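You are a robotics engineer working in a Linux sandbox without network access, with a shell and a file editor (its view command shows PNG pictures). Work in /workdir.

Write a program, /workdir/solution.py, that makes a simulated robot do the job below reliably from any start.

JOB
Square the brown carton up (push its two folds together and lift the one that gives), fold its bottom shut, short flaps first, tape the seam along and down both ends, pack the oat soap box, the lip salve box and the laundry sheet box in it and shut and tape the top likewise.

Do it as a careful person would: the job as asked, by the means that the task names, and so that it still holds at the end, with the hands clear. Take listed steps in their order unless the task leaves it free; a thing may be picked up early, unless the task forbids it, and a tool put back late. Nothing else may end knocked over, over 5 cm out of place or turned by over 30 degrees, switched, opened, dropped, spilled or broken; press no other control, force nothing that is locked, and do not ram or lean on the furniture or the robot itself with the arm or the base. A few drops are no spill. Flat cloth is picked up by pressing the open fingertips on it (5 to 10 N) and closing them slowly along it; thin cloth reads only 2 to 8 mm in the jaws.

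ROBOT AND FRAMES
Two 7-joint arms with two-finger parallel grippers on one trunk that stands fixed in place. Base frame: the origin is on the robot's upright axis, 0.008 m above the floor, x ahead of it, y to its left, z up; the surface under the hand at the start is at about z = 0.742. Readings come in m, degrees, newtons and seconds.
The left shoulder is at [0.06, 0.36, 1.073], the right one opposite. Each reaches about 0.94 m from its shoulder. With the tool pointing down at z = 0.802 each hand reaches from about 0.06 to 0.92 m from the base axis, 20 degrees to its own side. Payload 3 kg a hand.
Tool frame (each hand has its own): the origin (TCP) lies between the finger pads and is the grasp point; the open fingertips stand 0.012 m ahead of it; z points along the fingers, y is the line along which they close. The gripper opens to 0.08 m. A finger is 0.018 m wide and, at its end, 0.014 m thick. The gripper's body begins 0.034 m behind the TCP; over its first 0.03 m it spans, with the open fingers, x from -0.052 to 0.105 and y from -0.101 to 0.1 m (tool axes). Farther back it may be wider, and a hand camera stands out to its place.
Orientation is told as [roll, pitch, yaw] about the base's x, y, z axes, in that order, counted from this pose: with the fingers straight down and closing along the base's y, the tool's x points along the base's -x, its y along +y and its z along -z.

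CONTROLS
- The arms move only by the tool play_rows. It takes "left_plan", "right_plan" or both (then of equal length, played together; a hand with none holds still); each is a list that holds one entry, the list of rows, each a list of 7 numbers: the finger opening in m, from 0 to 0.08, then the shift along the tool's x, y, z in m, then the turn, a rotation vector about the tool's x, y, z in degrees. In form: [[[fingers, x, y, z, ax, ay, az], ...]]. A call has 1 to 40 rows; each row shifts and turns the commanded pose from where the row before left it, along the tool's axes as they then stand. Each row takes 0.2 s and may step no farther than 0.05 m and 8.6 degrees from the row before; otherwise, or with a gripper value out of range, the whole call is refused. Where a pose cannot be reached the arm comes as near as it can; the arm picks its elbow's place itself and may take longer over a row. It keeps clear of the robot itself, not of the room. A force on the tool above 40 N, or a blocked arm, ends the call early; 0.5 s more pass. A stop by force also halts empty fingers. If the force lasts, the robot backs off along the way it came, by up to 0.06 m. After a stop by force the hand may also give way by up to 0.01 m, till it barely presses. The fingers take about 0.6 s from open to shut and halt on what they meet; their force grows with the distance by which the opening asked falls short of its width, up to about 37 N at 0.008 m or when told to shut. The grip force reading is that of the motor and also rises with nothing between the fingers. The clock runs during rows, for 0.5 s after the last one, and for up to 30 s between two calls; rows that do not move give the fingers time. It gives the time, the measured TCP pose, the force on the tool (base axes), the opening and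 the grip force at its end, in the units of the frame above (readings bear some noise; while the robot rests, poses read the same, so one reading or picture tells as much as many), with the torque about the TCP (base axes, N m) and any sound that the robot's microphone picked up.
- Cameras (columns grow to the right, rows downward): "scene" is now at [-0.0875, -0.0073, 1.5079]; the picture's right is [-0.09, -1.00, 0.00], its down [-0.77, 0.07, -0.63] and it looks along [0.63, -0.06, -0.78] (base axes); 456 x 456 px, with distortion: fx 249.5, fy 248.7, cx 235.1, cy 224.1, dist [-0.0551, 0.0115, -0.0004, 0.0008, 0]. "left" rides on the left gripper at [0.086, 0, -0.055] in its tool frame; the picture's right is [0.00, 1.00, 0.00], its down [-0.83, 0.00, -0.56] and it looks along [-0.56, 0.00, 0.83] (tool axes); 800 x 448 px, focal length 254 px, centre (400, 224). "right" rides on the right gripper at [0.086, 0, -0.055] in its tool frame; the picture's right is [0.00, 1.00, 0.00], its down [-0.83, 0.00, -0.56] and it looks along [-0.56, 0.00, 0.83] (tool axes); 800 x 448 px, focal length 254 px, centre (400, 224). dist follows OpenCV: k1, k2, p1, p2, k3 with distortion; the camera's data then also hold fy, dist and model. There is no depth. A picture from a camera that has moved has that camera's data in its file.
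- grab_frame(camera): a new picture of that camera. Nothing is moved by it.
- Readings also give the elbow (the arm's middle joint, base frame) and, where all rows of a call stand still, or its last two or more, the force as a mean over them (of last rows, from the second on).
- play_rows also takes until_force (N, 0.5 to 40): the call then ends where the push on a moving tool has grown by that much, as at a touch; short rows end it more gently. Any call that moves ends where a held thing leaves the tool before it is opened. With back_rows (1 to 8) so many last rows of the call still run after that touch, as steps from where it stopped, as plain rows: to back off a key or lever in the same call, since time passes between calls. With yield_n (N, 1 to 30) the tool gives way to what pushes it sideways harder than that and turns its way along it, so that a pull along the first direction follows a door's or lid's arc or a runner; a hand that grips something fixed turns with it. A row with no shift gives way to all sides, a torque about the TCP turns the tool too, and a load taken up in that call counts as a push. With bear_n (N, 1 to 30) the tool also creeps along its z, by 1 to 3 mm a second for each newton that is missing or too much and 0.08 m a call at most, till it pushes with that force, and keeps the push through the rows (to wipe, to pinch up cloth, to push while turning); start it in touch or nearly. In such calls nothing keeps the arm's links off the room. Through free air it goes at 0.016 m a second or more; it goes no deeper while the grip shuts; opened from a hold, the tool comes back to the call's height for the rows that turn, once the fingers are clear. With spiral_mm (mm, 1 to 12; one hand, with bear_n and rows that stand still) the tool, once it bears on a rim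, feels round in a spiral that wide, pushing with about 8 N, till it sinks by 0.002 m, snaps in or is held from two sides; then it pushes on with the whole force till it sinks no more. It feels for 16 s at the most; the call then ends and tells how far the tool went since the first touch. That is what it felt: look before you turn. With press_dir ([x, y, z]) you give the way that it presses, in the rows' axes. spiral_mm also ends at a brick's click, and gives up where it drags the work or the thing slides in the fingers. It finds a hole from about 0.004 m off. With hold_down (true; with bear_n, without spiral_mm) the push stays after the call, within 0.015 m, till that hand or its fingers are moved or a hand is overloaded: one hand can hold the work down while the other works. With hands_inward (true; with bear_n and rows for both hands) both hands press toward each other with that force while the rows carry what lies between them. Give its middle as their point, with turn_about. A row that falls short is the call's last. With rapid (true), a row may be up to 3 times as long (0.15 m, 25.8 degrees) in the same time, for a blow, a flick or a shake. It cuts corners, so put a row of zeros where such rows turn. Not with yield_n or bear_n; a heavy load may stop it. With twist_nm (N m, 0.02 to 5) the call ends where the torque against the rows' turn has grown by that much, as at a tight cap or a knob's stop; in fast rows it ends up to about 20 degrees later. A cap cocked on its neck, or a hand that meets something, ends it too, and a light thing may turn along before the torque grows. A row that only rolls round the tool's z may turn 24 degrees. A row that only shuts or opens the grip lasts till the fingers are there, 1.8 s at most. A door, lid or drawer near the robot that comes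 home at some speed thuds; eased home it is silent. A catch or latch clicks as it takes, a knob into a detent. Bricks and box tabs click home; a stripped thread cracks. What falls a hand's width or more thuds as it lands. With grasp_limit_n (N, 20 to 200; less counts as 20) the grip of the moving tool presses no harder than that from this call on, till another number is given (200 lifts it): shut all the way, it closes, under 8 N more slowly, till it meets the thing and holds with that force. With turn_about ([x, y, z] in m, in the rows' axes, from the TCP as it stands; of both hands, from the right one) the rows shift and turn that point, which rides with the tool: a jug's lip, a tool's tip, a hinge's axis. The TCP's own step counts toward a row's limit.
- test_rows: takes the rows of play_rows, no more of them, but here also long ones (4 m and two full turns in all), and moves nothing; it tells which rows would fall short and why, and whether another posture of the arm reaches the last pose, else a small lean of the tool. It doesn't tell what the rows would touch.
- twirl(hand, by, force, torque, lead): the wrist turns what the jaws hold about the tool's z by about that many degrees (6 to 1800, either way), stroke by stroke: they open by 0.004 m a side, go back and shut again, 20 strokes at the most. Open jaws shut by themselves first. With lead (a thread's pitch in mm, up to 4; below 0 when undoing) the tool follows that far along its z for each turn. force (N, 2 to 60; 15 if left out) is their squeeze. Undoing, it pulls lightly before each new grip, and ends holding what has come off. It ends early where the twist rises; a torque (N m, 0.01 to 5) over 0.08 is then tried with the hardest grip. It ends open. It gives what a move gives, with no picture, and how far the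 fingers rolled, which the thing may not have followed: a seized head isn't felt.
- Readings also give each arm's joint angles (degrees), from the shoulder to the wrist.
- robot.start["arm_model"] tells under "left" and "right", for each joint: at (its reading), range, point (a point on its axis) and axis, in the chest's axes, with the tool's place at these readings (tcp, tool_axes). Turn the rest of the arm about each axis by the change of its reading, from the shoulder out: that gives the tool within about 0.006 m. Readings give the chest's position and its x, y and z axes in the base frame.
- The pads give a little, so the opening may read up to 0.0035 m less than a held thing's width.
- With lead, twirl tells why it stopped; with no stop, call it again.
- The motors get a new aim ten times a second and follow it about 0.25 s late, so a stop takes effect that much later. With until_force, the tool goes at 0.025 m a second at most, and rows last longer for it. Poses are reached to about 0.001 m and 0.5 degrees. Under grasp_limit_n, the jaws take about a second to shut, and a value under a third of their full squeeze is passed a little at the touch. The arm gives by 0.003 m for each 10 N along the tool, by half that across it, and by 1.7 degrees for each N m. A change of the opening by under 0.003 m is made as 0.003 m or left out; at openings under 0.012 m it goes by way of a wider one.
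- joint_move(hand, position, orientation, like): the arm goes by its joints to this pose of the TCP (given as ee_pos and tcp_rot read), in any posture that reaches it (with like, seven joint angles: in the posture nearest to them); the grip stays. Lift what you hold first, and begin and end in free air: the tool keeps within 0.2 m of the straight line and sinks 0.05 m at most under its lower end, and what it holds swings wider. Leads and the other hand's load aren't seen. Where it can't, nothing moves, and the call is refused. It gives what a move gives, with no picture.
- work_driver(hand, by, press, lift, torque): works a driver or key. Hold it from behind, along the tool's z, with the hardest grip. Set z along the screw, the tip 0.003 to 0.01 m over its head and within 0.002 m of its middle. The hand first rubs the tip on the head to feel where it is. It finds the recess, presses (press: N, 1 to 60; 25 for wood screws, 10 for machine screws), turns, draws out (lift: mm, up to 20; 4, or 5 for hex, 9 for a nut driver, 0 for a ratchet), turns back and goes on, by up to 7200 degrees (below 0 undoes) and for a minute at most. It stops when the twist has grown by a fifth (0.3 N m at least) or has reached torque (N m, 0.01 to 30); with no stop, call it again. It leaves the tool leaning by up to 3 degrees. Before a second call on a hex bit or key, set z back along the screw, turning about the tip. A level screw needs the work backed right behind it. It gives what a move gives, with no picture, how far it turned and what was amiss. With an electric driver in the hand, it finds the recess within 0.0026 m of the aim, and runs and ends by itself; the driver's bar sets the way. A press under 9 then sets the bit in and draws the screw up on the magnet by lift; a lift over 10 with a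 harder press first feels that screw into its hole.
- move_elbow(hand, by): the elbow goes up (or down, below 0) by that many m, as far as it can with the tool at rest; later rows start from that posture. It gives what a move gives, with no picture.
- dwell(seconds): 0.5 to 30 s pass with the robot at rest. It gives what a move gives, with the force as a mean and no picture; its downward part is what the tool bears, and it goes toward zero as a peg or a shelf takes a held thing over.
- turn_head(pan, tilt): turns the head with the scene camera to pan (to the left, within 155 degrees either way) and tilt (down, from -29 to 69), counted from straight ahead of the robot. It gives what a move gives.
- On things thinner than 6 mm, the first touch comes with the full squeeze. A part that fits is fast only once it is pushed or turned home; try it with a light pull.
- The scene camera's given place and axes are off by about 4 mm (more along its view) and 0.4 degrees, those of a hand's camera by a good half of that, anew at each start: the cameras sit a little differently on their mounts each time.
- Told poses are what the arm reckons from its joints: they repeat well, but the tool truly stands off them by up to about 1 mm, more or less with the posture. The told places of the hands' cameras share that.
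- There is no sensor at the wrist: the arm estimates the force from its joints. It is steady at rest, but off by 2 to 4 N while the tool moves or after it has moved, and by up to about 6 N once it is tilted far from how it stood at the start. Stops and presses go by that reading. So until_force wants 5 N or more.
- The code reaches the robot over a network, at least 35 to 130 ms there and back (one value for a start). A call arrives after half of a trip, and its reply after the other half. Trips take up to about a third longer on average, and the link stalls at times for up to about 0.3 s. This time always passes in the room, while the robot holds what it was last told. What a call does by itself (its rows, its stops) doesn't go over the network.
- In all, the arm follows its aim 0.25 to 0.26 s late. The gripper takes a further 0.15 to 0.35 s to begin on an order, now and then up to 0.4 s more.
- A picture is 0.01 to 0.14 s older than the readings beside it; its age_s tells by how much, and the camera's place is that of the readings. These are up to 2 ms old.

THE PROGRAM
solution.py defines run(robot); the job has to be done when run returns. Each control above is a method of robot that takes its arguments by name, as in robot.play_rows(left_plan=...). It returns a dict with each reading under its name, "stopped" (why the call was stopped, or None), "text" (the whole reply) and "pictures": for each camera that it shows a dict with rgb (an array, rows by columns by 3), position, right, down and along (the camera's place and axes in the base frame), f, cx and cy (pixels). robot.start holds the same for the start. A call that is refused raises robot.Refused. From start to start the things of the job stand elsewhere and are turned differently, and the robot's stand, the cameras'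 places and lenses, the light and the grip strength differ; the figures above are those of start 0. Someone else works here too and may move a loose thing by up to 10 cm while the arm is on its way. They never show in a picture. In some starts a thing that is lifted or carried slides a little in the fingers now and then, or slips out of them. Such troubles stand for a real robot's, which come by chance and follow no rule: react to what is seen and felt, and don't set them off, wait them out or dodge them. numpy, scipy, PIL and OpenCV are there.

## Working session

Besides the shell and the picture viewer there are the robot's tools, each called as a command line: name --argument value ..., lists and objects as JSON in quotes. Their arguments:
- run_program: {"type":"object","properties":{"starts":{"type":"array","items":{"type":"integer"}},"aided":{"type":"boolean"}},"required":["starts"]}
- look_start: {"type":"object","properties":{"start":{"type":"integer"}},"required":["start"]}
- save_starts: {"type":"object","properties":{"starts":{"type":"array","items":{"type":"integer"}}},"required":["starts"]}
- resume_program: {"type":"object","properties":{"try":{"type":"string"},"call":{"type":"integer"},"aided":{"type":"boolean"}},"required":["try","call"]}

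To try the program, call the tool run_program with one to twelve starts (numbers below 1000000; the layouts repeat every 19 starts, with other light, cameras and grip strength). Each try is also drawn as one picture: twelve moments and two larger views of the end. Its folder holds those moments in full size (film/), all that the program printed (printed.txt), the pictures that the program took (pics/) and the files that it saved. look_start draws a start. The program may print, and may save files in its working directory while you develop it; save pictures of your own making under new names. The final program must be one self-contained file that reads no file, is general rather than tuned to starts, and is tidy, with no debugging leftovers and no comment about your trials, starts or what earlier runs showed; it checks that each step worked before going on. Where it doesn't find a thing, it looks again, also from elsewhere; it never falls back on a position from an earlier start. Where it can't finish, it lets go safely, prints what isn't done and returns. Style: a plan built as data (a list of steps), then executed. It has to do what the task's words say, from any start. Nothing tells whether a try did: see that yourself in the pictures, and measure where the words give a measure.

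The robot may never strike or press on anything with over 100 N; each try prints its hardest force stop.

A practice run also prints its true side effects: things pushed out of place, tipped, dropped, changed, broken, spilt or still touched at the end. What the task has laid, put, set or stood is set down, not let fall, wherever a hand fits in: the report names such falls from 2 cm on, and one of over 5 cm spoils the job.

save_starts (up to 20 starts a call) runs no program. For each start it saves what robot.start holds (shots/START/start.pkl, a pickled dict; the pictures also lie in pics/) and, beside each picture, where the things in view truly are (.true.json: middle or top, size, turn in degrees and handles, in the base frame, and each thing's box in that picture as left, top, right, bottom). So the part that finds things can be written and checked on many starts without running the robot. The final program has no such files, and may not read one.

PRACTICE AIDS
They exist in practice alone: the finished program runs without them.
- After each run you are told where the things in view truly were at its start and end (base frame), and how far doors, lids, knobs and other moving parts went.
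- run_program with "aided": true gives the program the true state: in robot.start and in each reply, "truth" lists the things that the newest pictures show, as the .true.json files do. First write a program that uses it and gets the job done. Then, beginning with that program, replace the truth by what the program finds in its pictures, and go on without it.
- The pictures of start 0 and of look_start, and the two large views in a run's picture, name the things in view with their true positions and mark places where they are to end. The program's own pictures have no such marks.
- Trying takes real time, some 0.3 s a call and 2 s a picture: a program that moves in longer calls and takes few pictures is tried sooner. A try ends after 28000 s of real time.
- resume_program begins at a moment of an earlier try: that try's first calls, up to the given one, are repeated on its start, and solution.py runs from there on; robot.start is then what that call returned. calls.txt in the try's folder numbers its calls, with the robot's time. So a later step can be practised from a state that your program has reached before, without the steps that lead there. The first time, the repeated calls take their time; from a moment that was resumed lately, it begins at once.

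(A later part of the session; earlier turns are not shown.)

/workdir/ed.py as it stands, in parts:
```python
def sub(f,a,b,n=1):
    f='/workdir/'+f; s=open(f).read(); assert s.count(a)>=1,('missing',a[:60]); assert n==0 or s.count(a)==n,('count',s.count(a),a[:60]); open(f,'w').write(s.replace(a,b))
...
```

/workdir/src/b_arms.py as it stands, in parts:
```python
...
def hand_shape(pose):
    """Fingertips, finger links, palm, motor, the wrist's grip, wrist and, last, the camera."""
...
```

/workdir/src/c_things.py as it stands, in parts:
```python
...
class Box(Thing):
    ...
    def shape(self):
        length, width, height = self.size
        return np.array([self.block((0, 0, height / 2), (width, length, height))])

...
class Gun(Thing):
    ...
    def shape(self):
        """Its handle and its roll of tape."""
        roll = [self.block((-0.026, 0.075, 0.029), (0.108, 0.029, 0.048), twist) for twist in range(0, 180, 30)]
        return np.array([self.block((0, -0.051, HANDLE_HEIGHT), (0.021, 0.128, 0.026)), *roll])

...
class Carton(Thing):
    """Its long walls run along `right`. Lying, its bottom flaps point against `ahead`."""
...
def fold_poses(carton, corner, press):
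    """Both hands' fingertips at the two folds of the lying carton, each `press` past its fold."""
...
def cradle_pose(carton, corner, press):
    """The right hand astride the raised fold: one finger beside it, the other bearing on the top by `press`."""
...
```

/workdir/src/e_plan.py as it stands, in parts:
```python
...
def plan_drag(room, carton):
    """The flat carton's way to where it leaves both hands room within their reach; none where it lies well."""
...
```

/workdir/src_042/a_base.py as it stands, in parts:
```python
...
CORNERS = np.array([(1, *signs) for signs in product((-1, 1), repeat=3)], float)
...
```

```bash
cd /workdir && cat src/f_steps.py
```

```text
# ---------------------------------------------------------------- the steps

VIEW_SIDE = {"left": 120, "right": 280}
TAB_STATIONS = (0.012, 0.031, 0.051)  # below the lid: there the roller presses the tape onto the end walls
SEAM_STATIONS = np.linspace(0.1, -0.109, 12)


class Job:
    """What is known of the work, and the steps that do it."""

    def __init__(self, robot):
        self.arms = Arms(robot)
        self.eyes = Eyes(self.arms)
        self.table = SWEET_SPOT[2]
        self.carton = self.gun = self.gun_home = self.tray = self.edge = None
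        self.forms = []  # what else the carton may look like after the move under way
        self.boxes = {}
        self.views = {}
        self.pile = CARD
        self.carrying = ()

    # -- getting about and looking

    def room(self):
        shapes = [thing.shape() for thing in (self.tray, self.gun, *self.boxes.values())]
        return Room(self.arms.model, self.edge, [*shapes, self.gun.nose()])

    def rest_pose(self, hand):
        return Pose(np.array([0.44, 0.27 if hand == "left" else -0.5, self.table + 0.36]), FINGERS_DOWN, 0.08)

    def travel(self, goals):
        tall = self.carton is None or any(form.stance == "inverted" for form in (self.carton, *self.forms))
        self.arms.travel(goals, self.table + (0.33 if tall else 0.27))

    def rest(self, *hands):
        self.travel({hand: self.rest_pose(hand) for hand in hands or HANDS})

    def viewpoint(self, hand, target, swing, rise):
        height = self.table + 0.39 + 0.7 * (target[2] - self.table) + rise
        poses = [view_pose(target, VIEW_SIDE[hand] + swing - back, distance, height)
                 for distance in np.arange(0.23, 0.5, 0.05) for back in ((0, -20) if hand == "left" else (0, 20, 40))]
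        return choose(poses, lambda pose: [self.arms.model[hand].margin([pose])])

    def look(self, name, find, target, hands=HANDS):
        """Lifts the hands to look at `target`, from one side after another, till `find` succeeds."""
        for swing, rise in ((0, 0), (-35, 0.05), (30, -0.03)):
            self.travel({hand: self.viewpoint(hand, target, swing, rise) for hand in hands})
            views = self.eyes.views(*hands)
            self.views.update(zip(hands, views))
            if found := find(views):
                return found
        raise Trouble(f"the {name} is not to be seen")

    def look_at_carton(self, hands=HANDS, **expected):
        self.carton = replace(self.carton, **expected)
        guesses = [self.carton, *self.forms]
        self.carton = self.look("carton", lambda views: best_fit(views, [find_carton(views, guess, 0.25) for guess in guesses]),
                                guesses[-1].middle_point(), hands)
        self.forms = []
        return self.carton

    def approach_carton(self, poses):
        """Goes to the poses before a touch, and makes sure that nobody has moved the carton meanwhile."""
        carton, goals = self.carton, {hand: poses.get(hand, self.rest_pose(hand)) for hand in HANDS}
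        self.travel(goals)
        seen = find_carton(self.eyes.views(*HANDS), carton, 0)
        if not (seen and seen.near(carton)):
            if not self.look_at_carton().near(carton):
                raise Trouble("the carton has been moved")
            self.travel(goals)

    def hover(self, name, hand, thing, find, grip_pose):
        """Brings a hand over a thing, and follows that till it is seen where it was expected."""
        for _ in range(5):
            self.travel({hand: grip_pose(thing).moved(0.1 * UP).opened(0.08)})
            seen = find(self.eyes.views(hand), thing, 0.16)
            if seen and seen.near(thing):
                return seen
            thing = seen or self.look(name, lambda views: find(views, thing, 0.45), thing.foot, (hand,))
        raise Trouble(f"the {name} does not stay in its place")

    def let_go(self):
        """Sets down what is being carried, and takes both hands out of the way."""
        arms = self.arms

        def set_down():
            if self.carrying == ("right",):
                self.put_gun_back()

        def lower():
            if self.carrying == HANDS or any(arms.opening(hand) > 0.0008 for hand in self.carrying):
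                arms.shift({hand: -0.3 * UP for hand in self.carrying}, step=0.005, until_force=8)

        def release():
            arms.move({hand: arms.pose(hand).opened(min(0.08, arms.opening(hand) + 0.015)) for hand in HANDS})
            arms.move({hand: arms.aim[hand].backed(0.03) for hand in HANDS}, step=0.01)

        for move in (set_down, lower, release, partial(self.rest, "right"), partial(self.rest, "left"), self.rest):
            with suppress(Trouble, arms.robot.Refused):
                move()
        self.carrying = ()

    def recover(self):
        self.let_go()
        if self.tray:
            self.look_at_carton()

    # -- finding the things

    def seek(self, name, find, target, hands=HANDS):
        """Tries the last pictures first."""
        return find([self.views[hand] for hand in hands]) or self.look(name, find, target, hands)

    def find_work(self):
        self.rest()
        self.views = dict(zip(HANDS, self.eyes.views(*HANDS)))
        flat = Carton(SWEET_SPOT, 0.0, "lying", FLAT)
        carton = self.carton = self.seek("carton", lambda views: find_carton(views, flat, 0.45, 0.02), SWEET_SPOT)
        self.table = carton.foot[2]

    def find_neighbours(self):
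        carton = self.carton
        self.edge = self.seek("table's edge", lambda views: find_table_edge(views, carton), carton.point(ahead=-0.15))
        gun = Gun(carton.point(0.42), carton.heading)
        self.gun = self.seek("tape gun", lambda views: find_gun(views, gun, 0.5), gun.foot, ("right",))
        for name, make in BOXES.items():
            box = Box(carton.foot + [0, 0.33, TRAY_FLOOR], 0.0, *make)
            self.boxes[name] = self.seek(name, lambda views: find_box(views, box, 0.35), box.foot, ("left",))
        feet = np.array([box.foot for box in self.boxes.values()])
        self.tray = Box(feet.mean(0) - TRAY_FLOOR * UP, azimuth(feet[-1] - feet[0]), TRAY_SIZE)

    def feel_table(self):
        """Takes the table's height from a touch on the flat carton."""
        arms, carton = self.arms, self.carton
        self.approach_carton({"right": drag_pose(carton, -0.1)})
        arms.move({"right": drag_pose(carton, -0.018)}, step=0.02)
        for _ in range(3):
            touched = arms.move({"right": drag_pose(carton, 0.012)}, step=0.0015, until_force=8)
            height = arms.pose("right").place[2] - 0.012 - FLAT_TOP
            if touched and abs(height - self.table) < 0.008:
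                self.table, self.carton = height, replace(carton, foot=np.append(carton.foot[:2], height))
                return
        raise Trouble("the table is not felt where it was seen")

    # -- opening the carton

    def make_room(self):
        arms = self.arms
        for _ in range(3):
            way = plan_drag(self.room(), self.carton)
            if not way:
                break
            if norm(arms.aim["right"].place - drag_pose(self.carton, 0).place) > 0.02:
                self.approach_carton({"right": drag_pose(self.carton, -0.03)})
            arms.move({"right": drag_pose(self.carton, 0.005)}, step=0.003)
            arms.move({"right": [drag_pose(place, 0.005) for place in way]}, step=0.008, angle=3)
            if self.look_at_carton(foot=way[-1].foot, heading=way[-1].heading).near(way[-1]):
                break

    def open_up(self):
        """Pushes the two folds together and lifts the right one; the carton springs half way back."""
        arms = self.arms
        if self.carton.corner < 12:
            self.make_room()
            self.look_at_carton()
        carton = self.carton
        if carton.corner > 28:
            return
        beside = fold_poses(carton, carton.corner, -0.01)
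        self.approach_carton({hand: beside[hand].moved(0.07 * UP) for hand in HANDS})
        self.forms = [replace(carton, corner=corner) for corner in (20, 42)]
        arms.move(beside, step=0.006)
        arms.move(together([fold_poses(carton, corner, np.interp(corner, [6, 20, 35], [0.01, 0.005, 0.003]))
                            for corner in sweep(carton.corner, 85, 2)]), step=0.004, jolts=3)
        arms.wait(5)
        arms.move({"right": [fold_poses(carton, corner, np.interp(corner, [30, 50], [-0.012, 0]))["right"]
                             for corner in sweep(82, 30, 3)]})
        arms.shift({"left": -0.005 * carton.right, "right": 0.005 * carton.right})
        if self.look_at_carton().corner < 28:
            raise Trouble("the fold has slipped off the fingers")

    def square_up(self):
        """Held well past square, the creases give, so that it springs back no farther than square."""
        arms, carton = self.arms, self.carton

        def poses(corner, press):
            return {"left": fold_poses(carton, corner, min(press, 0) / 2)["left"], "right": cradle_pose(carton, corner, press)}

        first = min(carton.corner, 80)
        beside = poses(first, -0.02)
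        beside["right"] = beside["right"].moved(0.01 * carton.right)
        self.approach_carton({hand: beside[hand].moved(0.05 * UP) for hand in HANDS})
        self.forms = [replace(carton, corner=corner) for corner in (65, 88)]
        arms.move(beside, step=0.008)
        arms.move(together([poses(corner, np.interp(corner, [76, 86], [-0.003, 0.004])) for corner in sweep(first, 87, 2)]), step=0.006)
        left = arms.aim["left"]
        arms.move({"left": [left.moved(-0.01 * carton.right), left.moved(0.06 * UP - 0.02 * carton.right),
                            left.moved(0.22 * UP - 0.15 * carton.right)]}, step=0.02)
        arms.move({"right": [cradle_pose(carton, corner, np.interp(corner, [105, 130], [0.004, 0.001])) for corner in sweep(89, 132, 2)]})
        arms.wait(10)
        arms.move({"right": [cradle_pose(carton, corner, np.interp(corner, [90, 120], [-0.004, 0])) for corner in sweep(129, 78, 3)]})
        if abs(self.look_at_carton().corner - 90) > 12:
            raise Trouble("the carton does not stay square")

    def stand_up(self):
        arms, carton = self.arms, self.carton
        if carton.stance == "inverted":
            return
        spot = plan_spot(self.room(), carton)
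        grip, *path = stand_up_path(carton, spot)
        self.approach_carton({"left": grip.backed(0.05).opened(0.05)})
        arms.move({"left": grip.opened(0.05)}, step=0.015)
        arms.grip("left", 0.0)
        if not arms.holds("left", CARD):
            raise Trouble("the flap is not between the fingers")
        self.carrying, self.forms = ("left",), [spot]
        arms.move({"left": path}, step=0.015)
        self.carrying = ()
        arms.grip("left", 0.04)
        if self.look_at_carton().stance != "inverted":
            raise Trouble("the carton has fallen back")

    def place_for(self, chores):
        """Slides the carton between the hands to where there is room and reach for what comes next."""
        arms = self.arms
        for _ in range(2):
            carton = self.carton
            slide = plan_slide(self.room(), carton, chores)
            if not slide:
                break
            way = slide_way(carton, *slide, 4)
            self.approach_carton(slide_poses(carton, -0.022))
            arms.move(together([slide_poses(place, 0.001) for place in way]), step=0.006)
            arms.move(slide_poses(way[-1], -0.022), step=0.006)
            if self.look_at_carton(foot=way[-1].foot, heading=way[-1].heading).near(way[-1]):
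                break

    def turn_over(self):
        arms, carton = self.arms, self.carton
        if carton.stance == "upright":
            return
        last = 0.078
        first = carton.lid - last
        self.approach_carton(roll_poses(carton, first, -0.02, 0))
        arms.move(roll_poses(carton, first, 0.007, 0), step=0.004)
        self.carrying, self.forms = HANDS, [replace(carton, stance="upright", flaps=(0, 0, 0, 0))]
        arms.move(together([roll_poses(carton, 0.18, 0.007, roll) for roll in sweep(0, 180, 6)]), step=0.01)
        arms.move(roll_poses(carton, last + 0.012, 0.007, 180), step=0.01)
        arms.move(roll_poses(carton, last, 0.007, 180), step=0.004)
        self.carrying = ()
        arms.move(roll_poses(carton, last, -0.02, 180), step=0.004)
        if self.look_at_carton().stance != "upright":
            raise Trouble("the carton has not turned with the hand")

    # -- the flaps

    def fold_short_flaps(self):
        """Bends them well past shut, so that they stay level by themselves: else the long ones jam on them."""
        arms, bends = self.arms, np.array([151.0, 151.0])
        for _ in range(3):
            carton = self.carton
            first = np.maximum(0, np.array(carton.flaps[:2]) - 15)
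            self.approach_carton(short_flap_poses(carton, first, 0.02))
            arms.move(together([short_flap_poses(carton, angles) for angles in np.linspace(first, bends, 21)]), step=0.008)
            arms.wait(15)
            arms.move(together([short_flap_poses(carton, angles) for angles in np.linspace(bends, 70, 9)]), step=0.01)
            rest = np.array(self.look_at_carton(flaps=(88, 88, *carton.flaps[2:]), corner=90).flaps[:2])
            if rest.min() > 84:
                return
            bends = np.clip(bends + (90 - rest) * 0.8, 130, 160)
        raise Trouble("the short flaps do not stay down")

    def fold_long_flaps(self):
        arms, carton = self.arms, self.carton
        first = min(carton.flaps[2:]) - 25
        self.approach_carton(long_flap_poses(carton, first, 0.1))
        arms.move(together([long_flap_poses(carton, angle, np.interp(angle, [-50, 0, 45, 90], [0.06, 0.055, 0.055, 0.045]))
                            for angle in sweep(first, 98, 6)]), step=0.008)
        arms.wait(5)
        arms.move(together([long_flap_poses(carton, angle, 0.045) for angle in sweep(98, 40, 10)]), step=0.01)
        if min(self.look_at_carton(flaps=(*carton.flaps[:2], 48, 48)).flaps[2:]) < 30:
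            raise Trouble("the long flaps spring open")

    def spread_long_flaps(self):
        arms, carton = self.arms, self.carton
        self.approach_carton(long_flap_poses(carton, 14, 0.11, -1))
        arms.move(together([long_flap_poses(carton, angle, 0.056, -1) for angle in sweep(14, -105, 6)]), step=0.008)
        arms.wait(5)
        arms.move(together([long_flap_poses(carton, angle, 0.056, -1) for angle in sweep(-105, -35, 10)]), step=0.01)
        if max(self.look_at_carton(flaps=(0, 0, -60, -60)).flaps[2:]) > -40:
            raise Trouble("the long flaps spring back over the opening")

    # -- packing

    def pack(self, name):
        arms, hand = self.arms, "left"
        wide = self.boxes[name].size[1] + 0.016

        def easiest_grip(box, height=0.07):
            return choose([box_pose(box, side) for side in sorted((-1, 1), key=lambda side: side * box.ahead[0])],
                          lambda pose: [arms.model[hand].margin([pose, pose.moved(height * UP)])])

        self.rest("right")
        box = self.boxes[name] = self.hover(name, hand, self.boxes[name], find_box, easiest_grip)
        grip = easiest_grip(box)
        arms.move({hand: [grip.moved(0.03 * UP).opened(wide), grip.opened(wide)]}, step=0.01)
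        arms.grip(hand, 0.0, grasp_limit_n=20)
        if not arms.holds(hand, box.size[1]):
            raise Trouble(f"the {name} is not between the fingers")
        self.carrying = (hand,)
        packed = replace(box, foot=self.carton.point(up=self.pile), heading=self.carton.heading)
        goal = easiest_grip(packed, 0.2 - self.pile)
        arms.carry(hand, goal.moved((0.17 - self.pile) * UP), self.table + 0.25)
        arms.move({hand: goal.moved(0.02 * UP)}, step=0.012)
        arms.move({hand: goal.moved(-0.002 * UP)}, step=0.003, until_force=7)
        self.carrying = ()
        arms.grip(hand, wide)
        arms.move({hand: goal.moved((0.17 - self.pile) * UP).opened(wide)}, step=0.02)
        self.look_at_carton()
        if not find_box(self.views.values(), packed, 0.05):
            raise Trouble(f"the {name} is not in the carton")
        self.pile += box.size[2]
        del self.boxes[name]

    # -- taping

    def tape(self):
        self.hold_flaps()
        self.take_gun()
        lengths = self.lay_tape()
        self.put_gun_back()
        self.look_at_carton()
        if lengths < len(SEAM_STATIONS) + 2 * len(TAB_STATIONS) or taped_share(self.views.values(), self.carton) < 0.8:
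            raise Trouble("the tape does not hold all along")

    def hold_flaps(self):
        """The left hand presses the long flaps shut; that may shift the carton."""
        carton = self.carton
        self.approach_carton({"left": straddle_pose(carton, -0.08)})
        self.arms.move({"left": straddle_pose(carton, 0.010)}, step=0.006)
        shut = replace(carton, flaps=(90, 90, 90, 90))
        self.carton = find_carton(self.eyes.views(*HANDS), shut, 0) or self.look_at_carton(("right",), flaps=shut.flaps)
        self.forms = [replace(self.carton, flaps=carton.flaps)]

    def take_gun(self):
        arms = self.arms
        self.gun = self.hover("tape gun", "right", self.gun, find_gun, gun_grip_pose)
        self.gun_home = self.gun_home or self.gun
        grip = gun_grip_pose(self.gun)
        arms.move({"right": [grip.moved(0.04 * UP).opened(0.06), grip.opened(0.06)]}, step=0.01)
        arms.grip("right", 0.0)
        if not arms.holds("right", HANDLE_WIDTH):
            raise Trouble("the tape gun is not between the fingers")
        self.carrying = ("right",)
        arms.shift({"right": 0.1 * UP}, step=0.02)

    def press_tape(self, stations, normal, depth, at_ease):
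        """Rolls along one face, pressing harder where no tape is heard to come off the roll; gives the last depth."""
        arms, carton = self.arms, self.carton
        out, up = normal
        for along, height, pitch in stations:
            rips = arms.heard.count("rip")
            while True:
                rise = ROLLER_RADIUS - depth
                arms.move({"right": roller_pose(carton, along + out * rise, height + up * rise, pitch)}, step=0.005)
                push = (arms.force("right") - at_ease) @ (out * carton.right + up * UP)
                if arms.heard.count("rip") > rips or push > 11 or depth > 0.018:
                    break
                depth += 0.0015
            depth -= 0.0003 * max(0.0, push - 13)
        return depth

    def lay_tape(self):
        """Up the far end, along the seam and down the near end, where tipping the gun cuts the tape."""
        arms, carton = self.arms, self.carton
        seam = [(along, 0, np.interp(along, [-END, 0.04], [45, 80])) for along in SEAM_STATIONS]
        arms.carry("right", roller_pose(carton, END + 0.03, -TAB_STATIONS[-1], 80), carton.foot[2] + carton.lid + 0.21)
        find_slip(self.eyes.views("right"), arms.pose("right"))
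        arms.move({"right": roller_pose(carton, END + 0.02, -TAB_STATIONS[-1], 80)})
        at_ease = arms.force("right")
        arms.heard.clear()
        depth = self.press_tape([(END, -down, 80) for down in TAB_STATIONS[::-1]], (1, 0), 0.005, at_ease)
        arms.move({"right": [roller_pose(carton, END + (ROLLER_RADIUS - depth + 0.004) * cos(angle),
                                         (ROLLER_RADIUS - 0.002) * sin(angle), 80) for angle in sweep(0, 90, 30)]}, step=0.005)
        depth = self.press_tape(seam[:3], (0, 1), 0.005, at_ease)
        self.change_hold()
        self.press_tape(seam[3:], (0, 1), depth, at_ease)
        arms.move({"left": steady_pose(carton, 0.010, PAD_LEAN)}, angle=4)
        arms.move({"right": [roller_pose(carton, -END - out, height, pitch) for out, height, pitch in
                             ((0.010, 0.008, 40), (0.018, 0.002, 35), (0.019, -0.011, 30))]}, step=0.005)
        depth = self.press_tape([(-END, -down, pitch) for down, pitch in zip(TAB_STATIONS, (30, 31, 36))], (-1, 0), 0.001, at_ease)
        for pitch in range(42, 60, 4):
            arms.move({"right": roller_pose(carton, -END - ROLLER_RADIUS + depth - 0.003, -TAB_STATIONS[-1], pitch)}, step=0.01)
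            if "snap" in arms.heard:
                break
        arms.shift({"right": -0.05 * carton.right}, step=0.01)
        return arms.heard.count("rip")

    def change_hold(self):
        """Takes the left hand off the seam, round to the side."""
        arms, carton = self.arms, self.carton
        arms.move({"left": straddle_pose(carton, -0.04)}, step=0.01)
        arms.shift({"left": 0.16 * carton.ahead})
        arms.carry("left", steady_pose(carton, -0.04, 28).moved(0.1 * carton.ahead), 0)
        arms.move({"left": [steady_pose(carton, -0.02, 28), steady_pose(carton, 0.008, 28)]}, step=0.01)

    def put_gun_back(self):
        arms, carton = self.arms, self.carton
        grip = gun_grip_pose(self.gun_home)
        height = carton.foot[2] + carton.lid + 0.23
        arms.move({"right": raised("right", arms.aim["right"], height)}, step=0.02)
        arms.shift({"left": 0.05 * UP}, step=0.01)
        arms.shift({"left": 0.12 * carton.ahead})
        self.rest("left")
        if not arms.holds("right", HANDLE_WIDTH):
            raise Trouble("the tape gun has slipped out of the fingers")
        arms.carry("right", grip.moved(0.05 * UP), height)
        arms.move({"right": grip}, step=0.004)
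        arms.grip("right", 0.06)
        self.carrying, self.gun, self.gun_home = (), self.gun_home, None


# ---------------------------------------------------------------- the plan

class Step(NamedTuple):
    name: str
    action: Callable
    chores: tuple = ()  # the carton is first slid to a place that suits these


PLAN = [Step("find the flat carton", Job.find_work),
        Step("feel how high the table is", Job.feel_table),
        Step("find the table's edge, the tape gun and the boxes", Job.find_neighbours),
        Step("push the carton's folds together and lift one", Job.open_up),
        Step("square the carton up", Job.square_up),
        Step("stand the carton bottom up", Job.stand_up),
        Step("fold the bottom's short flaps", Job.fold_short_flaps, (folding,)),
        Step("fold the bottom's long flaps", Job.fold_long_flaps, (folding,)),
        Step("tape the bottom's seam along and down both ends", Job.tape, (taping,)),
        Step("turn the carton over", Job.turn_over, (rolling,)),
        Step("spread the top's long flaps", Job.spread_long_flaps, (filling, folding)),
        *[Step(f"pack the {name}", partial(Job.pack, name=name)) for name in BOXES],
        Step("fold the top's short flaps", Job.fold_short_flaps),
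        Step("fold the top's long flaps", Job.fold_long_flaps),
        Step("tape the top's seam along and down both ends", Job.tape, (taping,)),
        Step("take the hands away", Job.rest)]
ATTEMPTS = 4


def run(robot):
    job = Job(robot)
    for index, step in enumerate(PLAN):
        for attempt in range(ATTEMPTS):
            try:
                if attempt:
                    job.recover()
                if step.chores:
                    job.place_for(step.chores)
                step.action(job)
                break
            except (Trouble, robot.Refused) as trouble:
                print(f"Could not {step.name}: {trouble}")
        else:
            job.let_go()
            print("Not done:", "; ".join(left.name for left in PLAN[index:]))
            return
```

```bash
cd /workdir && cat mk.py sm.py lg.sh two.sh ed.py; ls dev; cat dev/e28.py; cat dev/off2.py; cat dev/see.py
```

```text
import sys,pickle,base64,glob
# mk.py mode [first last [run]]
mode=sys.argv[1]; first=int(sys.argv[2]) if len(sys.argv)>2 else 0; last=int(sys.argv[3]) if len(sys.argv)>3 else 99
R=lambda f:open('/workdir/'+f).read()
st='';call=0
if first:
    d=glob.glob('/workdir/runs/%s*'%sys.argv[4])[0]; b=open(d+'/state%02d.pkl'%first,'rb').read(); st=base64.b64encode(b).decode(); call=pickle.loads(b)['call']; print('resume',d.split('/')[-1],call)
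import os
call=int(os.environ.get('CALL',call))
head='\nRETRY,FIRST,LAST,CALL0,STATE=%s,%d,%d,%d,%r\n'%(os.environ.get('RETRY','0'),first,last,call,st)
if mode=='truth': s=R('src/a_base.py')+R('src/b_arms.py')+R('src/c_things.py')+R('dev/truth_eyes.py')+R('src/f_steps.py')+head+R('dev/dbg.py')+R('dev/run_truth.py')
else:
    s=''.join(open(f).read() for f in sorted(glob.glob('/workdir/src/*.py')))
    if mode=='dev': s+=head+R('dev/dbg.py')+(R(os.environ['X']) if 'X' in os.environ else '')+R('dev/run_dev.py')
open('/workdir/solution.py','w').write(s); compile(s,'solution.py','exec')
import sys,glob,re
for a in sys.argv[1:]:
  for d in sorted(glob.glob('/workdir/runs/%s*'%a)):
    out=[]; st='?'
    try: L=open(d+'/log.txt').read().split('\n')
    except FileNotFoundError: print('==',d[14:],open(d+'/printed.txt').read()[:700]); continue
    for l in L:
        if l.startswith('STEP'): st=l.split()[1]
        elif l.startswith('   SEE'):
            w=l.split(); m=re.search(r'err (\S+)/(\S+)(?: c(\S+) f(\S+))?',l); tag='s%s#%s %s%s'%(st,w[1],w[2],'0' if w[3]=='r0' else '')
            if 'NONE' in l: out.append(tag+' NONE')
            elif m:
                e=max(abs(float(x)) for x in m[1].split(',')[:2]); f=max(abs(float(x)) for x in (m[4] or '0').split(','))
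                if e>4 or abs(float(m[2]))>(4 if w[2]=='box' else 1.5) or (w[3]!='r0' and (f>6 or abs(float(m[3] or 0))>4)): out.append(tag+' '+m[0][4:])
        elif l.startswith('   CHOSE'):
            m=re.search(r'm(-?\d+)#\d+ (\d+)s',l)
            if int(m[1])<11 or int(m[2])>15: out.append('s%s chose %s'%(st,m[0]))
        elif l.startswith('   table') and st=='2':
            m=re.search(r'table (\S+) .* true (\S+)',l)
            if m and abs(float(m[1])-float(m[2]))>0.0015: out.append(l.strip())
        elif re.match(r' \d+ t',l):
            F=[float(x) for f in re.findall(r'F (\S+)',l) for x in f.split(',')]; x=re.sub(r'.*q [-0-9,]*| \d+ t\d+','',l).strip(); x=re.sub(r'heard: (rip|snap|, )*$','',x)
            if 'as was asked' in x: x=''
            if x or (F and max(map(abs,F))>27): out.append('s%s#%s F%.0f %s'%(st,l.split()[0],max(map(abs,F),default=0),x.replace("hand out of reach, approached as far as the arm can","short").replace("the force on the tool passed its limit at","")[:75]))
        elif l.startswith(('TROUBLE','END','CRASH','NOTE','PRINT Not')): out.append(l[:20 if l.startswith("PRINT") else 130])
    print("==",d[14:]," | ".join(out[:14]+out[14:][-1:]))
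    if any(l.startswith('CRASH') for l in L): print('\n'.join(L[-7:]))
#!/bin/bash
# lg.sh run first last
D=$(ls -d runs/${1}* | tail -1); [ -d runs/$1 ] && D=runs/$1
awk -v a=${2:-0} -v b=${3:-9999} '/^ [0-9]/{c=$1} /^   SEE/{c=$2} c>=a&&c<=b' $D/log.txt | { [ -n "$Q" ] && cat || sed 's/ q [-0-9,]*//g'; } | sed 's/the force on the tool//; s/heard: //; s/^ *//' | cut -c1-200
export OMP_NUM_THREADS=1; (python3 $1 0 1 2 3 4 5 6 7 8 9 > /tmp/a.txt 2>&1 &  python3 $1 10 11 12 13 14 15 16 17 18 > /tmp/b.txt 2>&1; wait); cat /tmp/a.txt /tmp/b.txt
def sub(f,a,b,n=1):
    f='/workdir/'+f; s=open(f).read(); assert s.count(a)>=1,('missing',a[:60]); assert n==0 or s.count(a)==n,('count',s.count(a),a[:60]); open(f,'w').write(s.replace(a,b))
def between(f,a,b,new):
    f='/workdir/'+f; s=open(f).read(); i=s.index(a); j=s.index(b,i+1) if b else len(s); open(f,'w').write(s[:i]+new+s[j:])
cal.py
common.py
db.pkl
dbg.py
draw.py
e1.py
e10.py
e11.py
e12.py
e13.py
e14.py
e15.py
e16.py
e17.py
e18.py
e19.py
e2.py
e20.py
e21.py
e22.py
e23.py
e24.py
e25.py
e26.py
e27.py
e28.py
e29.py
e3.py
e4.py
e5.py
e6.py
e7.py
e8.py
e9.py
gap.py
kin.py
lay.py
lib0.py
off.py
off2.py
old_steps.py
reach.pkl
run_dev.py
run_truth.py
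see.py
st.py
top.py
tr.py
truth_eyes.py
tweak.py
vis.py
x1.py
x2.py
x3.py
for f in ('off2','tr','draw','top'): exec(open('dev/%s.py'%f).read())
def room_of(o,boxes=True): return Room(K,o['edge'],[o['tray'].shape(),o['gun'].shape(),o['gun'].nose()]+[o[n].shape() for n in BOXES if boxes])
_choose=choose; INFO=['']
def choose(options,margins,favour=0):
    t0=time.time(); o=_choose(options,margins,favour); t=time.time()-t0; v=list(margins(o)); INFO[0]='m%.0f#%d %.0fs'%(min(v),np.argmin(v),t); return o
D=lambda c:'%.2f,%.2f,%d'%(*c.foot[:2],c.heading)
if __name__=='__main__':
  for k in map(int,sys.argv[1:]):
    o=layout(k); R=room_of(o); s='%2d'%k; c=o['carton']
    g=plan_drag(R,c); s+=' drag %s %s'%('-' if g is c else '%s %d'%(((g.middle_point()-c.middle_point())[:2]*100).round(),g.heading-c.heading),INFO[0])
    c=plan_spot(R,replace(g,corner=90)); s+=' | spot %s %s'%(D(c),INFO[0])
    for nm,ch in (('tape',[taping]),('roll',[rolling]),('fill',[filling,folding]),('tape',[taping])):
        if nm=='fill': c=replace(c,stance='upright')
        sl=plan_slide(R,c,ch)
        if sl: c=slide_way(c,*sl,25)[-1]
        s+=' | %s %s %s'%(nm,D(c) if sl else '-',INFO[0])
    print(s,flush=True)
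import pickle,sys,time,glob
sys.path.insert(0,'/workdir/dev')
for f in sorted(glob.glob('/workdir/src/[a-e]*.py')): exec(compile(open(f).read(),f,'exec'))
S0=pickle.load(open('/workdir/shots/0/start.pkl','rb'))
K={h:Kinematics(S0['arm_model'][h],np.array(S0['chest position'])) for h in HANDS}
np.set_printoptions(precision=3,suppress=True,linewidth=200)
for f in ('off2','tr','draw'): exec(open('/workdir/dev/%s.py'%f).read())
from vis import load
import os
def dec(v):
    if isinstance(v, tuple) and len(v) and isinstance(v[0], str):
        if v[0] == '@': return globals()[v[1]](**dec(v[2]))
        if v[0] == '%':
            return min([c for _,c in BOXES.values()],key=lambda c:abs(np.mean(c.hue)-np.mean(v[1][0])))
    if isinstance(v, dict): return {k: dec(x) for k, x in v.items()}
    return v
def picfile(d,tag):
    P=sorted(glob.glob(d+'/pics/*.png'),key=lambda p:int(os.path.basename(p).split('_')[0])); C=[int(l.split()[0]) for l in open(d+'/calls.txt') if 'grab_frame' in l]
    return dict(zip(C[::-1],P[::-1]))[tag]
def see(f):
    o=dec(pickle.load(open(f,'rb'))); V=[]
    for tag,place,axes,hands in o['views']:
        p=load(picfile(os.path.dirname(f),tag)); v=View(p,hands); v.place,v.axes,v.rgb=place,axes,p['rgb']; V.append(v)
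    o['V']=V; return o
def sees(run,call='*',name='*'): return sorted(glob.glob('/workdir/runs/%s*/see%s_%s*.pkl'%(run,call if call=='*' else '%03d'%int(call),name)))
def refind(o): return globals()['find_'+o['name']](o['V'],o['guess'],*o['args'])
if __name__=='__main__' and os.path.basename(sys.argv[0])=='see.py':
    ims=[]; crop=os.environ.get('FULL') is None
    for a in sys.argv[1:]:
        o=see(sees(*a.split(':'))[0]); ims+=[draw(v,[t for t in (o['true'] or o['guess'],o['found']) if t],400 if crop else 330,crop) for v in o['V']]
    sheet(ims,min(len(ims),4 if crop else 2))
```

```bash
cd /workdir && cat dev/run_dev.py dev/dbg.py dev/tr.py dev/top.py; nproc; free -g
```

```text
def err(a, t, per=360):
    if a is None: return 'NONE'
    s = '%s/%.1f' % (fm(a.foot - t.foot, 1000), wrap(a.heading - t.heading, 0, per))
    return s + (' c%.0f f%s' % (a.corner - t.corner, fm(np.subtract(a.flaps, t.flaps))) if isinstance(a, Carton) else '')
def spied(name, find):
    def call(views, thing, *a):
        t0 = _time.time(); found = find(views, thing, *a); t = None
        try: t = {'carton': lambda: true_carton(thing), 'gun': true_gun, 'box': lambda: true_box(next(n for n in BOXES if BOXES[n][1] == thing.colour))}[name]()
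        except Exception: pass
        if name == 'carton' and T.get('brown carton', {}).get('_call', -9) < CALL[0] - 2: t = None
        q = 'q%.2f,%.2f' % (contrast(views, found), edge_support(views, found).mean()) if found else ''
        log('   SEE', CALL[0], name, 'r%s' % (a[:1] or '?'), *(('true', show(t), 'err', err(found, t, 180 if name == 'box' else 360)) if t else (show(found) if found else 'NONE',)), q)
        pickle.dump(dict(name=name, guess=enc(thing), true=t and enc(t), found=found and enc(found), args=a, views=[(v.tag, v.place, v.axes, v.hands) for v in views]), open('see%03d_%s%d.pkl' % (CALL[0], name, len(SEES)), 'wb')); SEES.append(1)
        return found
    return call
SEES = []
_fs = find_slip
def find_slip(views, hand):
    r = _fs(views, hand)
    pickle.dump(dict(name='slip', hand=tuple(hand), T=T.get('red tape gun'), views=[(v.tag, v.place, v.axes, v.hands) for v in views]), open('see%03d_slip.pkl' % CALL[0], 'wb'))
    if r is not None: log('NOTE slip', fm((r.place - hand.place) @ hand.axes, 1000), '%.1f' % turn_between(hand.axes, r.axes)[1])
    return r
find_carton, find_gun, find_box = spied('carton', find_carton), spied('gun', find_gun), spied('box', find_box)
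_vi = View.__init__
def _view_init(s, picture, hands): _vi(s, picture, hands); s.tag = CALL[0]; s.hands = hands
View.__init__ = _view_init
_ts = taped_share
def taped_share(views, carton):
    r = _ts(views, carton); log('%s taped %.2f' % ('NOTE' if r < 1 else '  ', r)); return r
_pt = Job.press_tape
def _press(s, *a):
    r = _pt(s, *a); log('   pressed', s.arms.heard.count('rip'), 'depth %.0f' % (1000 * r)); return r
Job.press_tape = _press
_choose = choose
def choose(options, margins, favour=0):
    t0 = _time.time(); o = _choose(options, margins, favour)
    if len(options) > 100:
        v = list(margins(o)); log('   CHOSE', show(o) if isinstance(o, Thing) else [show(x) if isinstance(x, Thing) else round(float(x), 2) for x in o], 'm%.0f#%d %.0fs' % (min(v), np.argmin(v), _time.time() - t0))
    return o
_run = run; _Job = Job; _PLAN = list(PLAN)
def run(robot):
    global Job
    if STATE: T.update(STATE['T'])
    robot = Spy(robot); job = JOB[0] = _Job(robot); Job = lambda r: job
    if STATE:
        job.__dict__.update(dec(STATE['job'])); job.eyes.offsets = STATE['offsets']
    def wrapped(i, step):
        def call(job):
            if i not in BEGUN:
                BEGUN.add(i); pickle.dump(dict(call=CALL[0], T=T, offsets=job.eyes.offsets, arm_model=robot.start['arm_model'], job=enc({k: v for k, v in job.__dict__.items() if k not in ('arms', 'eyes', 'views', 'forms')})), open('state%02d.pkl' % i, 'wb'))
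            if i > LAST: raise StopIteration
            log('STEP', i, step.name, 'call', CALL[0], 't%.0f' % job.arms.reading['time'])
            try:
                if step.chores: job.place_for(step.chores)
                step.action(job)
            except (Trouble, robot.Refused) as e:
                log('TROUBLE', i, '#%d' % CALL[0], *[f.name for f in traceback.extract_tb(e.__traceback__)[1:] if f.name not in ('move', 'call')], str(e)[:150])
                for c in ('scene', 'left', 'right'): robot.grab_frame(camera=c)
                if not RETRY: raise StopIteration
                raise
            if i == 2: log('   table %.4f edge %s' % (job.table, show(job.edge)), 'true %.4f' % zt() if 'toiletries tray' in T else '')
        return Step(step.name, call)
    BEGUN = set(); PLAN[:] = [wrapped(i, s) for i, s in enumerate(_PLAN) if i >= FIRST]
    try: _run(robot); log('END t%.0f' % job.arms.reading['time'])
    except StopIteration: log('STOPPED')
    except Exception: log('CRASH', traceback.format_exc()[-900:])

# ======================================================= development harness
import pickle, base64, traceback, time as _time
np.set_printoptions(precision=4, suppress=True, linewidth=200)
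T = {}; CALL = [CALL0]; JOB = [None]; LASTPIC = {}
def log(*a): open('log.txt', 'a').write(' '.join(str(x) for x in a) + '\n')
print = lambda *a: log('PRINT', *a)
def fm(v, k=1): return ','.join('%.0f' % (x * k) for x in v)
def show(c):
    s = '(%s) %.1f' % (fm(c.foot, 1000), c.heading)
    return s + (' %s c%.1f f%s' % (c.stance[:3], c.corner, fm(c.flaps)) if isinstance(c, Carton) else '')
def zt(): return T.get('toiletries tray', T.get('red tape gun'))['foot_top_z'][0]
def true_gun():
    g = T['red tape gun']; p = np.array(g['handles'][0]) + 0.056 * level(g['yaw']); p[2] = zt(); return Gun(p, g['yaw'])
def true_box(n):
    g = T[n]; p = np.array(g['centre']); p[2] = g['foot_top_z'][0]; return Box(p, g['yaw'], *BOXES[n])
def true_carton(guess):
    N = lambda n: T.get('brown carton ' + n); f = np.array(T['brown carton']['centre']); b = np.array(N('back wall')['centre']); l = np.array(N('left wall')['centre'])
    th = N('left wall')['now']; u = unit((np.array(N('back wall')['pivot']) - np.array(N('left wall')['pivot'])) * [1, 1, 0])
    if T['brown carton']['tilt'] < 45:
        f[2] = zt(); return Carton(f, azimuth(u) + 90, 'lying', th)
    M = (f + b) / 2; st = 'inverted' if M[2] - zt() > 0.09 else 'upright'; mz = M[2]; M[2] = zt()
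    c = Carton(M, wrap(azimuth(u) + 90, guess.heading, 180), st); w = unit(b - f); w = w * np.sign(w @ c.ahead)
    fl = list(guess.flaps)
    for n, t in T.items():
        if n.endswith('flap') and t['pivot'][2] > mz and t['_call'] > CALL[0] - 3:
            d = np.array(t['pivot']) - M; fl[int(np.argmax([-d @ c.right, d @ c.right, -d @ c.ahead, d @ c.ahead]))] = t['now']
    return replace(c, corner=90 - abs(th - 90) * np.sign(w @ c.right), flaps=tuple(fl))
def dump_view(guess, true, **kw):
    pickle.dump(dict(guess=guess.__dict__, true=true.__dict__, pics=dict(LASTPIC), T=T, reading={k: v for k, v in JOB[0].arms.reading.items() if k not in ('pictures', 'truth')}, **kw), open('view%03d.pkl' % CALL[0], 'wb'))
def note(o):
    tr = o.get('truth')
    if tr:
        for t in (tr.get('things', []) if isinstance(tr, dict) else tr): T[t['name']] = dict(t, _call=CALL[0])
class Spy:
    def __init__(s, robot):
        s.r = robot; s.start = dict(robot.start); s.Refused = robot.Refused; note(s.start)
        if STATE: s.start.setdefault('arm_model', STATE['arm_model'])
    def __getattr__(s, name):
        def call(**kw):
            CALL[0] += 1
            o = getattr(s.r, name)(**kw)
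            if name == 'grab_frame': note(o); LASTPIC[kw['camera']] = CALL[0]
            elif 'left_ee_pos' in o:
                hs = [h for h in HANDS if h + '_plan' in kw or np.abs(o[h + '_wrist_force']).max() > 6]
                extra = [l[:150] for l in o['text'].split('\n') if not l.startswith(('time', 'left_', 'right_', 'chest', 'head', 'stops so', 'left joints', 'right joints'))]
                log(' %d t%.0f' % (CALL[0], o['time']), *['| %s %s F %s w%.1f q %s' % (h[0], fm(o[h + '_ee_pos'], 1000), fm(o[h + '_wrist_force']), o[h + '_width'] * 1000, fm(o[h + '_joint angles'])) for h in hs], *extra)
            return o
        return call
def enc(v):
    if isinstance(v, Thing): return ('@', type(v).__name__, {k: ('%', tuple(x)) if isinstance(x, Colour) else x for k, x in v.__dict__.items()})
    if isinstance(v, dict): return {k: enc(x) for k, x in v.items()}
    if type(v).__name__ == 'Room': return ('#', v.__dict__)
    return v
def dec(v):
    if isinstance(v, tuple) and len(v) and isinstance(v[0], str):
        if v[0] == '@': return globals()[v[1]](**dec(v[2]))
        if v[0] == '%': return Colour(*v[1])
        if v[0] == '#': r = Room.__new__(Room); r.__dict__.update(v[1]); return r
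    if isinstance(v, dict): return {k: dec(x) for k, x in v.items()}
    return v
STATE = pickle.loads(base64.b64decode(STATE)) if STATE else None
import json
def truth(k):
    T={}
    for c in ('left','right','scene'):
        for t in json.load(open(f'/workdir/shots/{k}/pics/000_{c}.true.json'))['things']: T[t['name']]=t
    return T
def things(k):
    T=truth(k); zt=next(T[n]['foot_top_z'][0] for n in ('toiletries tray','brown carton','red tape gun') if n in T); o={'zt':zt}
    if 'brown carton' in T: g=T['brown carton']; o['carton']=Carton(np.array([*g['centre'][:2],zt]),g['yaw']+90,'lying',2.0)
    else:
        l,b=np.array(T['brown carton left wall']['centre']),np.array(T['brown carton back wall']['centre']); u=unit((b-l)*[1,1,0]); o['carton']=Carton(np.array([*(l+0.0353*u)[:2],zt]),azimuth(u)+90,'lying',2.0)
    if 'red tape gun' in T: g=T['red tape gun']; p=np.array(g['handles'][0])+0.056*level(g['yaw']); p[2]=zt; o['gun']=Gun(p,g['yaw'])
    for n in BOXES:
        if n in T: g=T[n]; o[n]=Box(np.array([*g['centre'][:2],g['foot_top_z'][0]]),g['yaw'],*BOXES[n])
    return o
def shot(k): return pickle.load(open(f'/workdir/shots/{k}/start.pkl','rb'))
EDGE={0:(.448,6),1:(.418,6),2:(.356,-5),3:(.512,6),4:(.395,0),5:(.37,2),6:(.40,6),7:(.483,1),8:(.49,-4),9:(.46,-1),10:(.518,5),11:(.541,3),12:(.47,7),13:(.498,-7),14:(.40,4),15:(.522,2),16:(.448,-6),17:(.394,0),18:(.385,4)}
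def layout(k):
    T=truth(k); T.update({n:t for n,t in truth(k+19).items() if n not in T}); o=things(k); o2=things(k+19); DB=pickle.load(open('/workdir/dev/db.pkl','rb'))
    for n in o2:
        if n not in o: o[n]=replace(o2[n],foot=o2[n].foot+(o['zt']-o2['zt'])*UP)
    if 'gun' not in o:
        g=min([DB[j]['gun'] for j in (k,k+19) if DB[j]['gun']],key=lambda g:abs(wrap(g.heading))); o['gun']=replace(g,foot=np.array([*g.foot[:2],o['zt']]))
    t=T['toiletries tray']; o['tray']=Box(np.array([*t['centre'][:2],o['zt']]),t['yaw'],(0.17,0.26,0.01))
    o['edge']=Thing(np.array([EDGE[k][0],-0.15,o['zt']]),EDGE[k][1]); o['T']=T
    return o
def canvas(): return np.full((300,440,3),255,np.uint8)
def px(p): return np.stack([(0.5-p[...,1])*320,(1.12-p[...,0])*320],-1)
def dshape(im,shape,col,fill=False):
    for c in CORNERS@shape:
        h=cv2.convexHull(px(c).astype(np.int32))
        cv2.fillConvexPoly(im,h,col) if fill else cv2.polylines(im,[h],True,col,1,cv2.LINE_AA)
def dlayout(k,o):
    im=canvas(); dshape(im,o['carton'].shape(),(30,90,160)); dshape(im,o['gun'].shape(),(0,0,255)); dshape(im,o['gun'].nose(),(0,0,155)); dshape(im,o['tray'].shape(),(120,120,120))
    for n,c in zip(BOXES,((0,200,220),(200,100,255),(255,80,0))):
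        if n in o: dshape(im,o[n].shape(),c)
    e=o['edge']; cv2.line(im,tuple(px(e.point(-1)).astype(int)),tuple(px(e.point(1)).astype(int)),(0,0,0),1)
    for h in HANDS: cv2.circle(im,tuple(px(SHOULDER[h]).astype(int)),int(0.79*320),(200,200,200),1)
    for n,t in o['T'].items():
        if n in('carton leaflet','washing tub'): dshape(im,Box(np.array(t['centre']),t['yaw'],tuple(t['size'])).shape(),(0,160,0))
    cv2.putText(im,str(k),(5,20),0,0.7,(0,0,0),2); return im
2
               total        used        free      shared  buff/cache   available
Mem:               3           0           3           0           0           3
Swap:              0           0           0
```

```bash
cd /workdir && python3 - <<'E'
from ed import *
sub('dev/e28.py',"g=plan_drag(R,c); s+=","g=plan_drag(R,c); g=g[-1] if g else c; s+=")
E
time bash two.sh dev/e28.py
```

```text
 0 drag - m33#0 0s | spot 0.61,-0.13,50 m17#10 0s | tape 0.61,-0.13,110 m15#10 1s | roll - m11#1 0s | fill - m8#14 12s | tape - m19#3 0s
 1 drag [-1. -5.] 0 m16#8 0s | spot 0.62,-0.13,50 m16#2 0s | tape 0.56,-0.03,120 m16#11 9s | roll 0.58,-0.06,120 m21#2 0s | fill - m10#11 11s | tape 0.56,-0.03,120 m19#5 0s
 2 drag [-3.  5.] 0 m23#4 0s | spot 0.56,-0.31,90 m13#10 5s | tape 0.58,-0.26,100 m11#9 7s | roll 0.59,-0.30,80 m27#5 0s | fill 0.56,-0.15,110 m8#18 7s | tape 0.58,-0.31,90 m7#3 3s
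 3 drag - m28#0 0s | spot 0.66,-0.03,60 m14#10 13s | tape 0.66,-0.03,70 m16#9 0s | roll 0.66,-0.03,110 m18#4 0s | fill 0.72,-0.11,70 m4#18 17s | tape - m16#7 0s
 4 drag - m32#7 0s | spot 0.61,-0.13,50 m18#8 0s | tape 0.64,0.03,80 m18#10 7s | roll 0.61,-0.13,80 m34#2 1s | fill 0.60,-0.08,50 m13#18 18s | tape 0.59,-0.15,110 m17#11 4s
 5 drag - m14#7 0s | spot 0.59,-0.13,50 m14#2 8s | tape 0.64,-0.22,100 m15#10 8s | roll 0.62,-0.14,110 m16#3 0s | fill 0.55,-0.04,120 m12#10 8s | tape 0.57,-0.07,110 m12#9 6s
 6 drag [-3.  4.] -12 m37#4 0s | spot 0.62,-0.13,50 m17#10 0s | tape 0.61,-0.09,110 m15#11 4s | roll - m31#1 0s | fill 0.58,-0.12,50 m16#19 6s | tape 0.58,-0.12,110 m15#11 2s
 7 drag [-1.  5.] 0 m18#4 0s | spot 0.66,-0.13,60 m9#10 11s | tape 0.65,-0.20,100 m17#10 3s | roll 0.66,-0.24,110 m19#6 0s | fill 0.63,-0.17,110 m10#10 12s | tape 0.64,-0.20,100 m18#6 0s
 8 drag - m22#0 0s | spot 0.66,-0.01,60 m16#10 11s | tape 0.66,-0.01,80 m16#9 0s | roll 0.64,-0.13,80 m19#2 1s | fill 0.63,-0.17,110 m10#12 14s | tape 0.63,-0.17,100 m16#9 0s
 9 drag [-5.  9.] -12 m17#4 0s | spot 0.62,-0.16,50 m11#8 10s | tape 0.63,-0.20,100 m12#13 3s | roll - m13#1 0s | fill 0.61,-0.16,110 m11#17 9s | tape 0.63,-0.20,100 m16#9 0s
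10 drag - m18#0 0s | spot 0.67,-0.03,60 m15#10 5s | tape 0.67,-0.03,70 m17#9 0s | roll 0.65,-0.11,90 m23#3 1s | fill - m3#14 16s | tape - m11#6 0s
11 drag [-2. -3.] 0 m28#4 0s | spot 0.68,-0.13,80 m8#5 8s | tape 0.69,-0.09,90 m14#9 3s | roll 0.69,-0.25,90 m24#2 1s | fill 0.69,-0.17,80 m3#11 10s | tape - m13#6 0s
12 drag [-0.  0.] 12 m16#11 1s | spot 0.62,-0.10,50 m16#2 1s | tape 0.61,-0.06,110 m16#11 4s | roll - m15#1 0s | fill 0.60,-0.02,50 m11#19 13s | tape 0.62,0.01,80 m16#10 1s
13 drag [-5.  2.] 12 m20#7 1s | spot 0.66,-0.17,60 m8#10 6s | tape 0.64,-0.20,100 m14#0 2s | roll 0.65,-0.28,100 m15#2 0s | fill 0.64,-0.20,110 m7#0 12s | tape 0.68,-0.23,90 m15#10 4s
14 drag - m18#7 0s | spot 0.62,-0.13,50 m17#10 0s | tape 0.61,-0.09,110 m15#11 4s | roll - m35#3 0s | fill 0.58,-0.12,50 m16#19 5s | tape 0.58,-0.12,110 m15#11 2s
15 drag - m18#3 0s | spot 0.66,-0.13,80 m8#5 8s | tape 0.65,-0.09,100 m14#9 2s | roll 0.68,-0.25,100 m24#2 1s | fill 0.68,-0.17,80 m6#12 13s | tape 0.68,-0.17,90 m15#9 0s
16 drag [-10.  -1.] 0 m11#4 3s | spot 0.58,-0.28,90 m12#10 3s | tape 0.58,-0.28,100 m11#9 8s | roll - m13#1 0s | fill - m3#8 8s | tape - m14#6 0s
17 drag [-2. -1.] -12 m21#4 0s | spot 0.57,-0.16,50 m14#9 10s | tape 0.57,-0.16,110 m13#11 3s | roll - m27#2 0s | fill - m7#14 8s | tape - m16#6 0s
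18 drag [-7.  2.] -24 m18#4 1s | spot 0.58,-0.13,50 m16#9 1s | tape 0.61,-0.25,100 m13#10 4s | roll 0.62,-0.21,70 m20#4 1s | fill 0.61,-0.17,110 m7#11 10s | tape 0.59,-0.14,110 m18#8 0s
real	4m5.430s
user	7m1.980s
sys	0m7.503s
```

```bash
cd /workdir && cat > dev/e30.py <<'E'
exec(open('dev/off2.py').read())
c0=Carton(np.zeros(3),0.0,'lying',2)
ims=[]
def P(p): return np.stack([230+(p@c0.right)*900, 330-p[...,2]*900],-1)
for kind,ang in (('f',2),('f',20),('f',85),('c',40),('c',87),('c',132)):
    im=np.full((340,560,3),255,np.uint8); c=replace(c0,corner=ang)
    ps=fold_poses(c,ang,0)
    if kind=='c': ps['right']=cradle_pose(c,ang,0)
    if ang>100: del ps['left']
    for sh,col in [(c.shape(),(30,90,160))]+[(hand_shape(p),(0,0,0)) for p in ps.values()]:
        for b in CORNERS@sh: cv2.polylines(im,[cv2.convexHull(P(b).astype(np.int32))],True,col,1)
    cv2.line(im,(0,330),(560,330),(255,0,0)); ims.append(im)
cv2.imwrite('m.png',np.vstack([np.hstack(ims[:3]),np.hstack(ims[3:])]))
E
OMP_NUM_THREADS=1 python3 dev/e30.py
```

```text
(no output)
```

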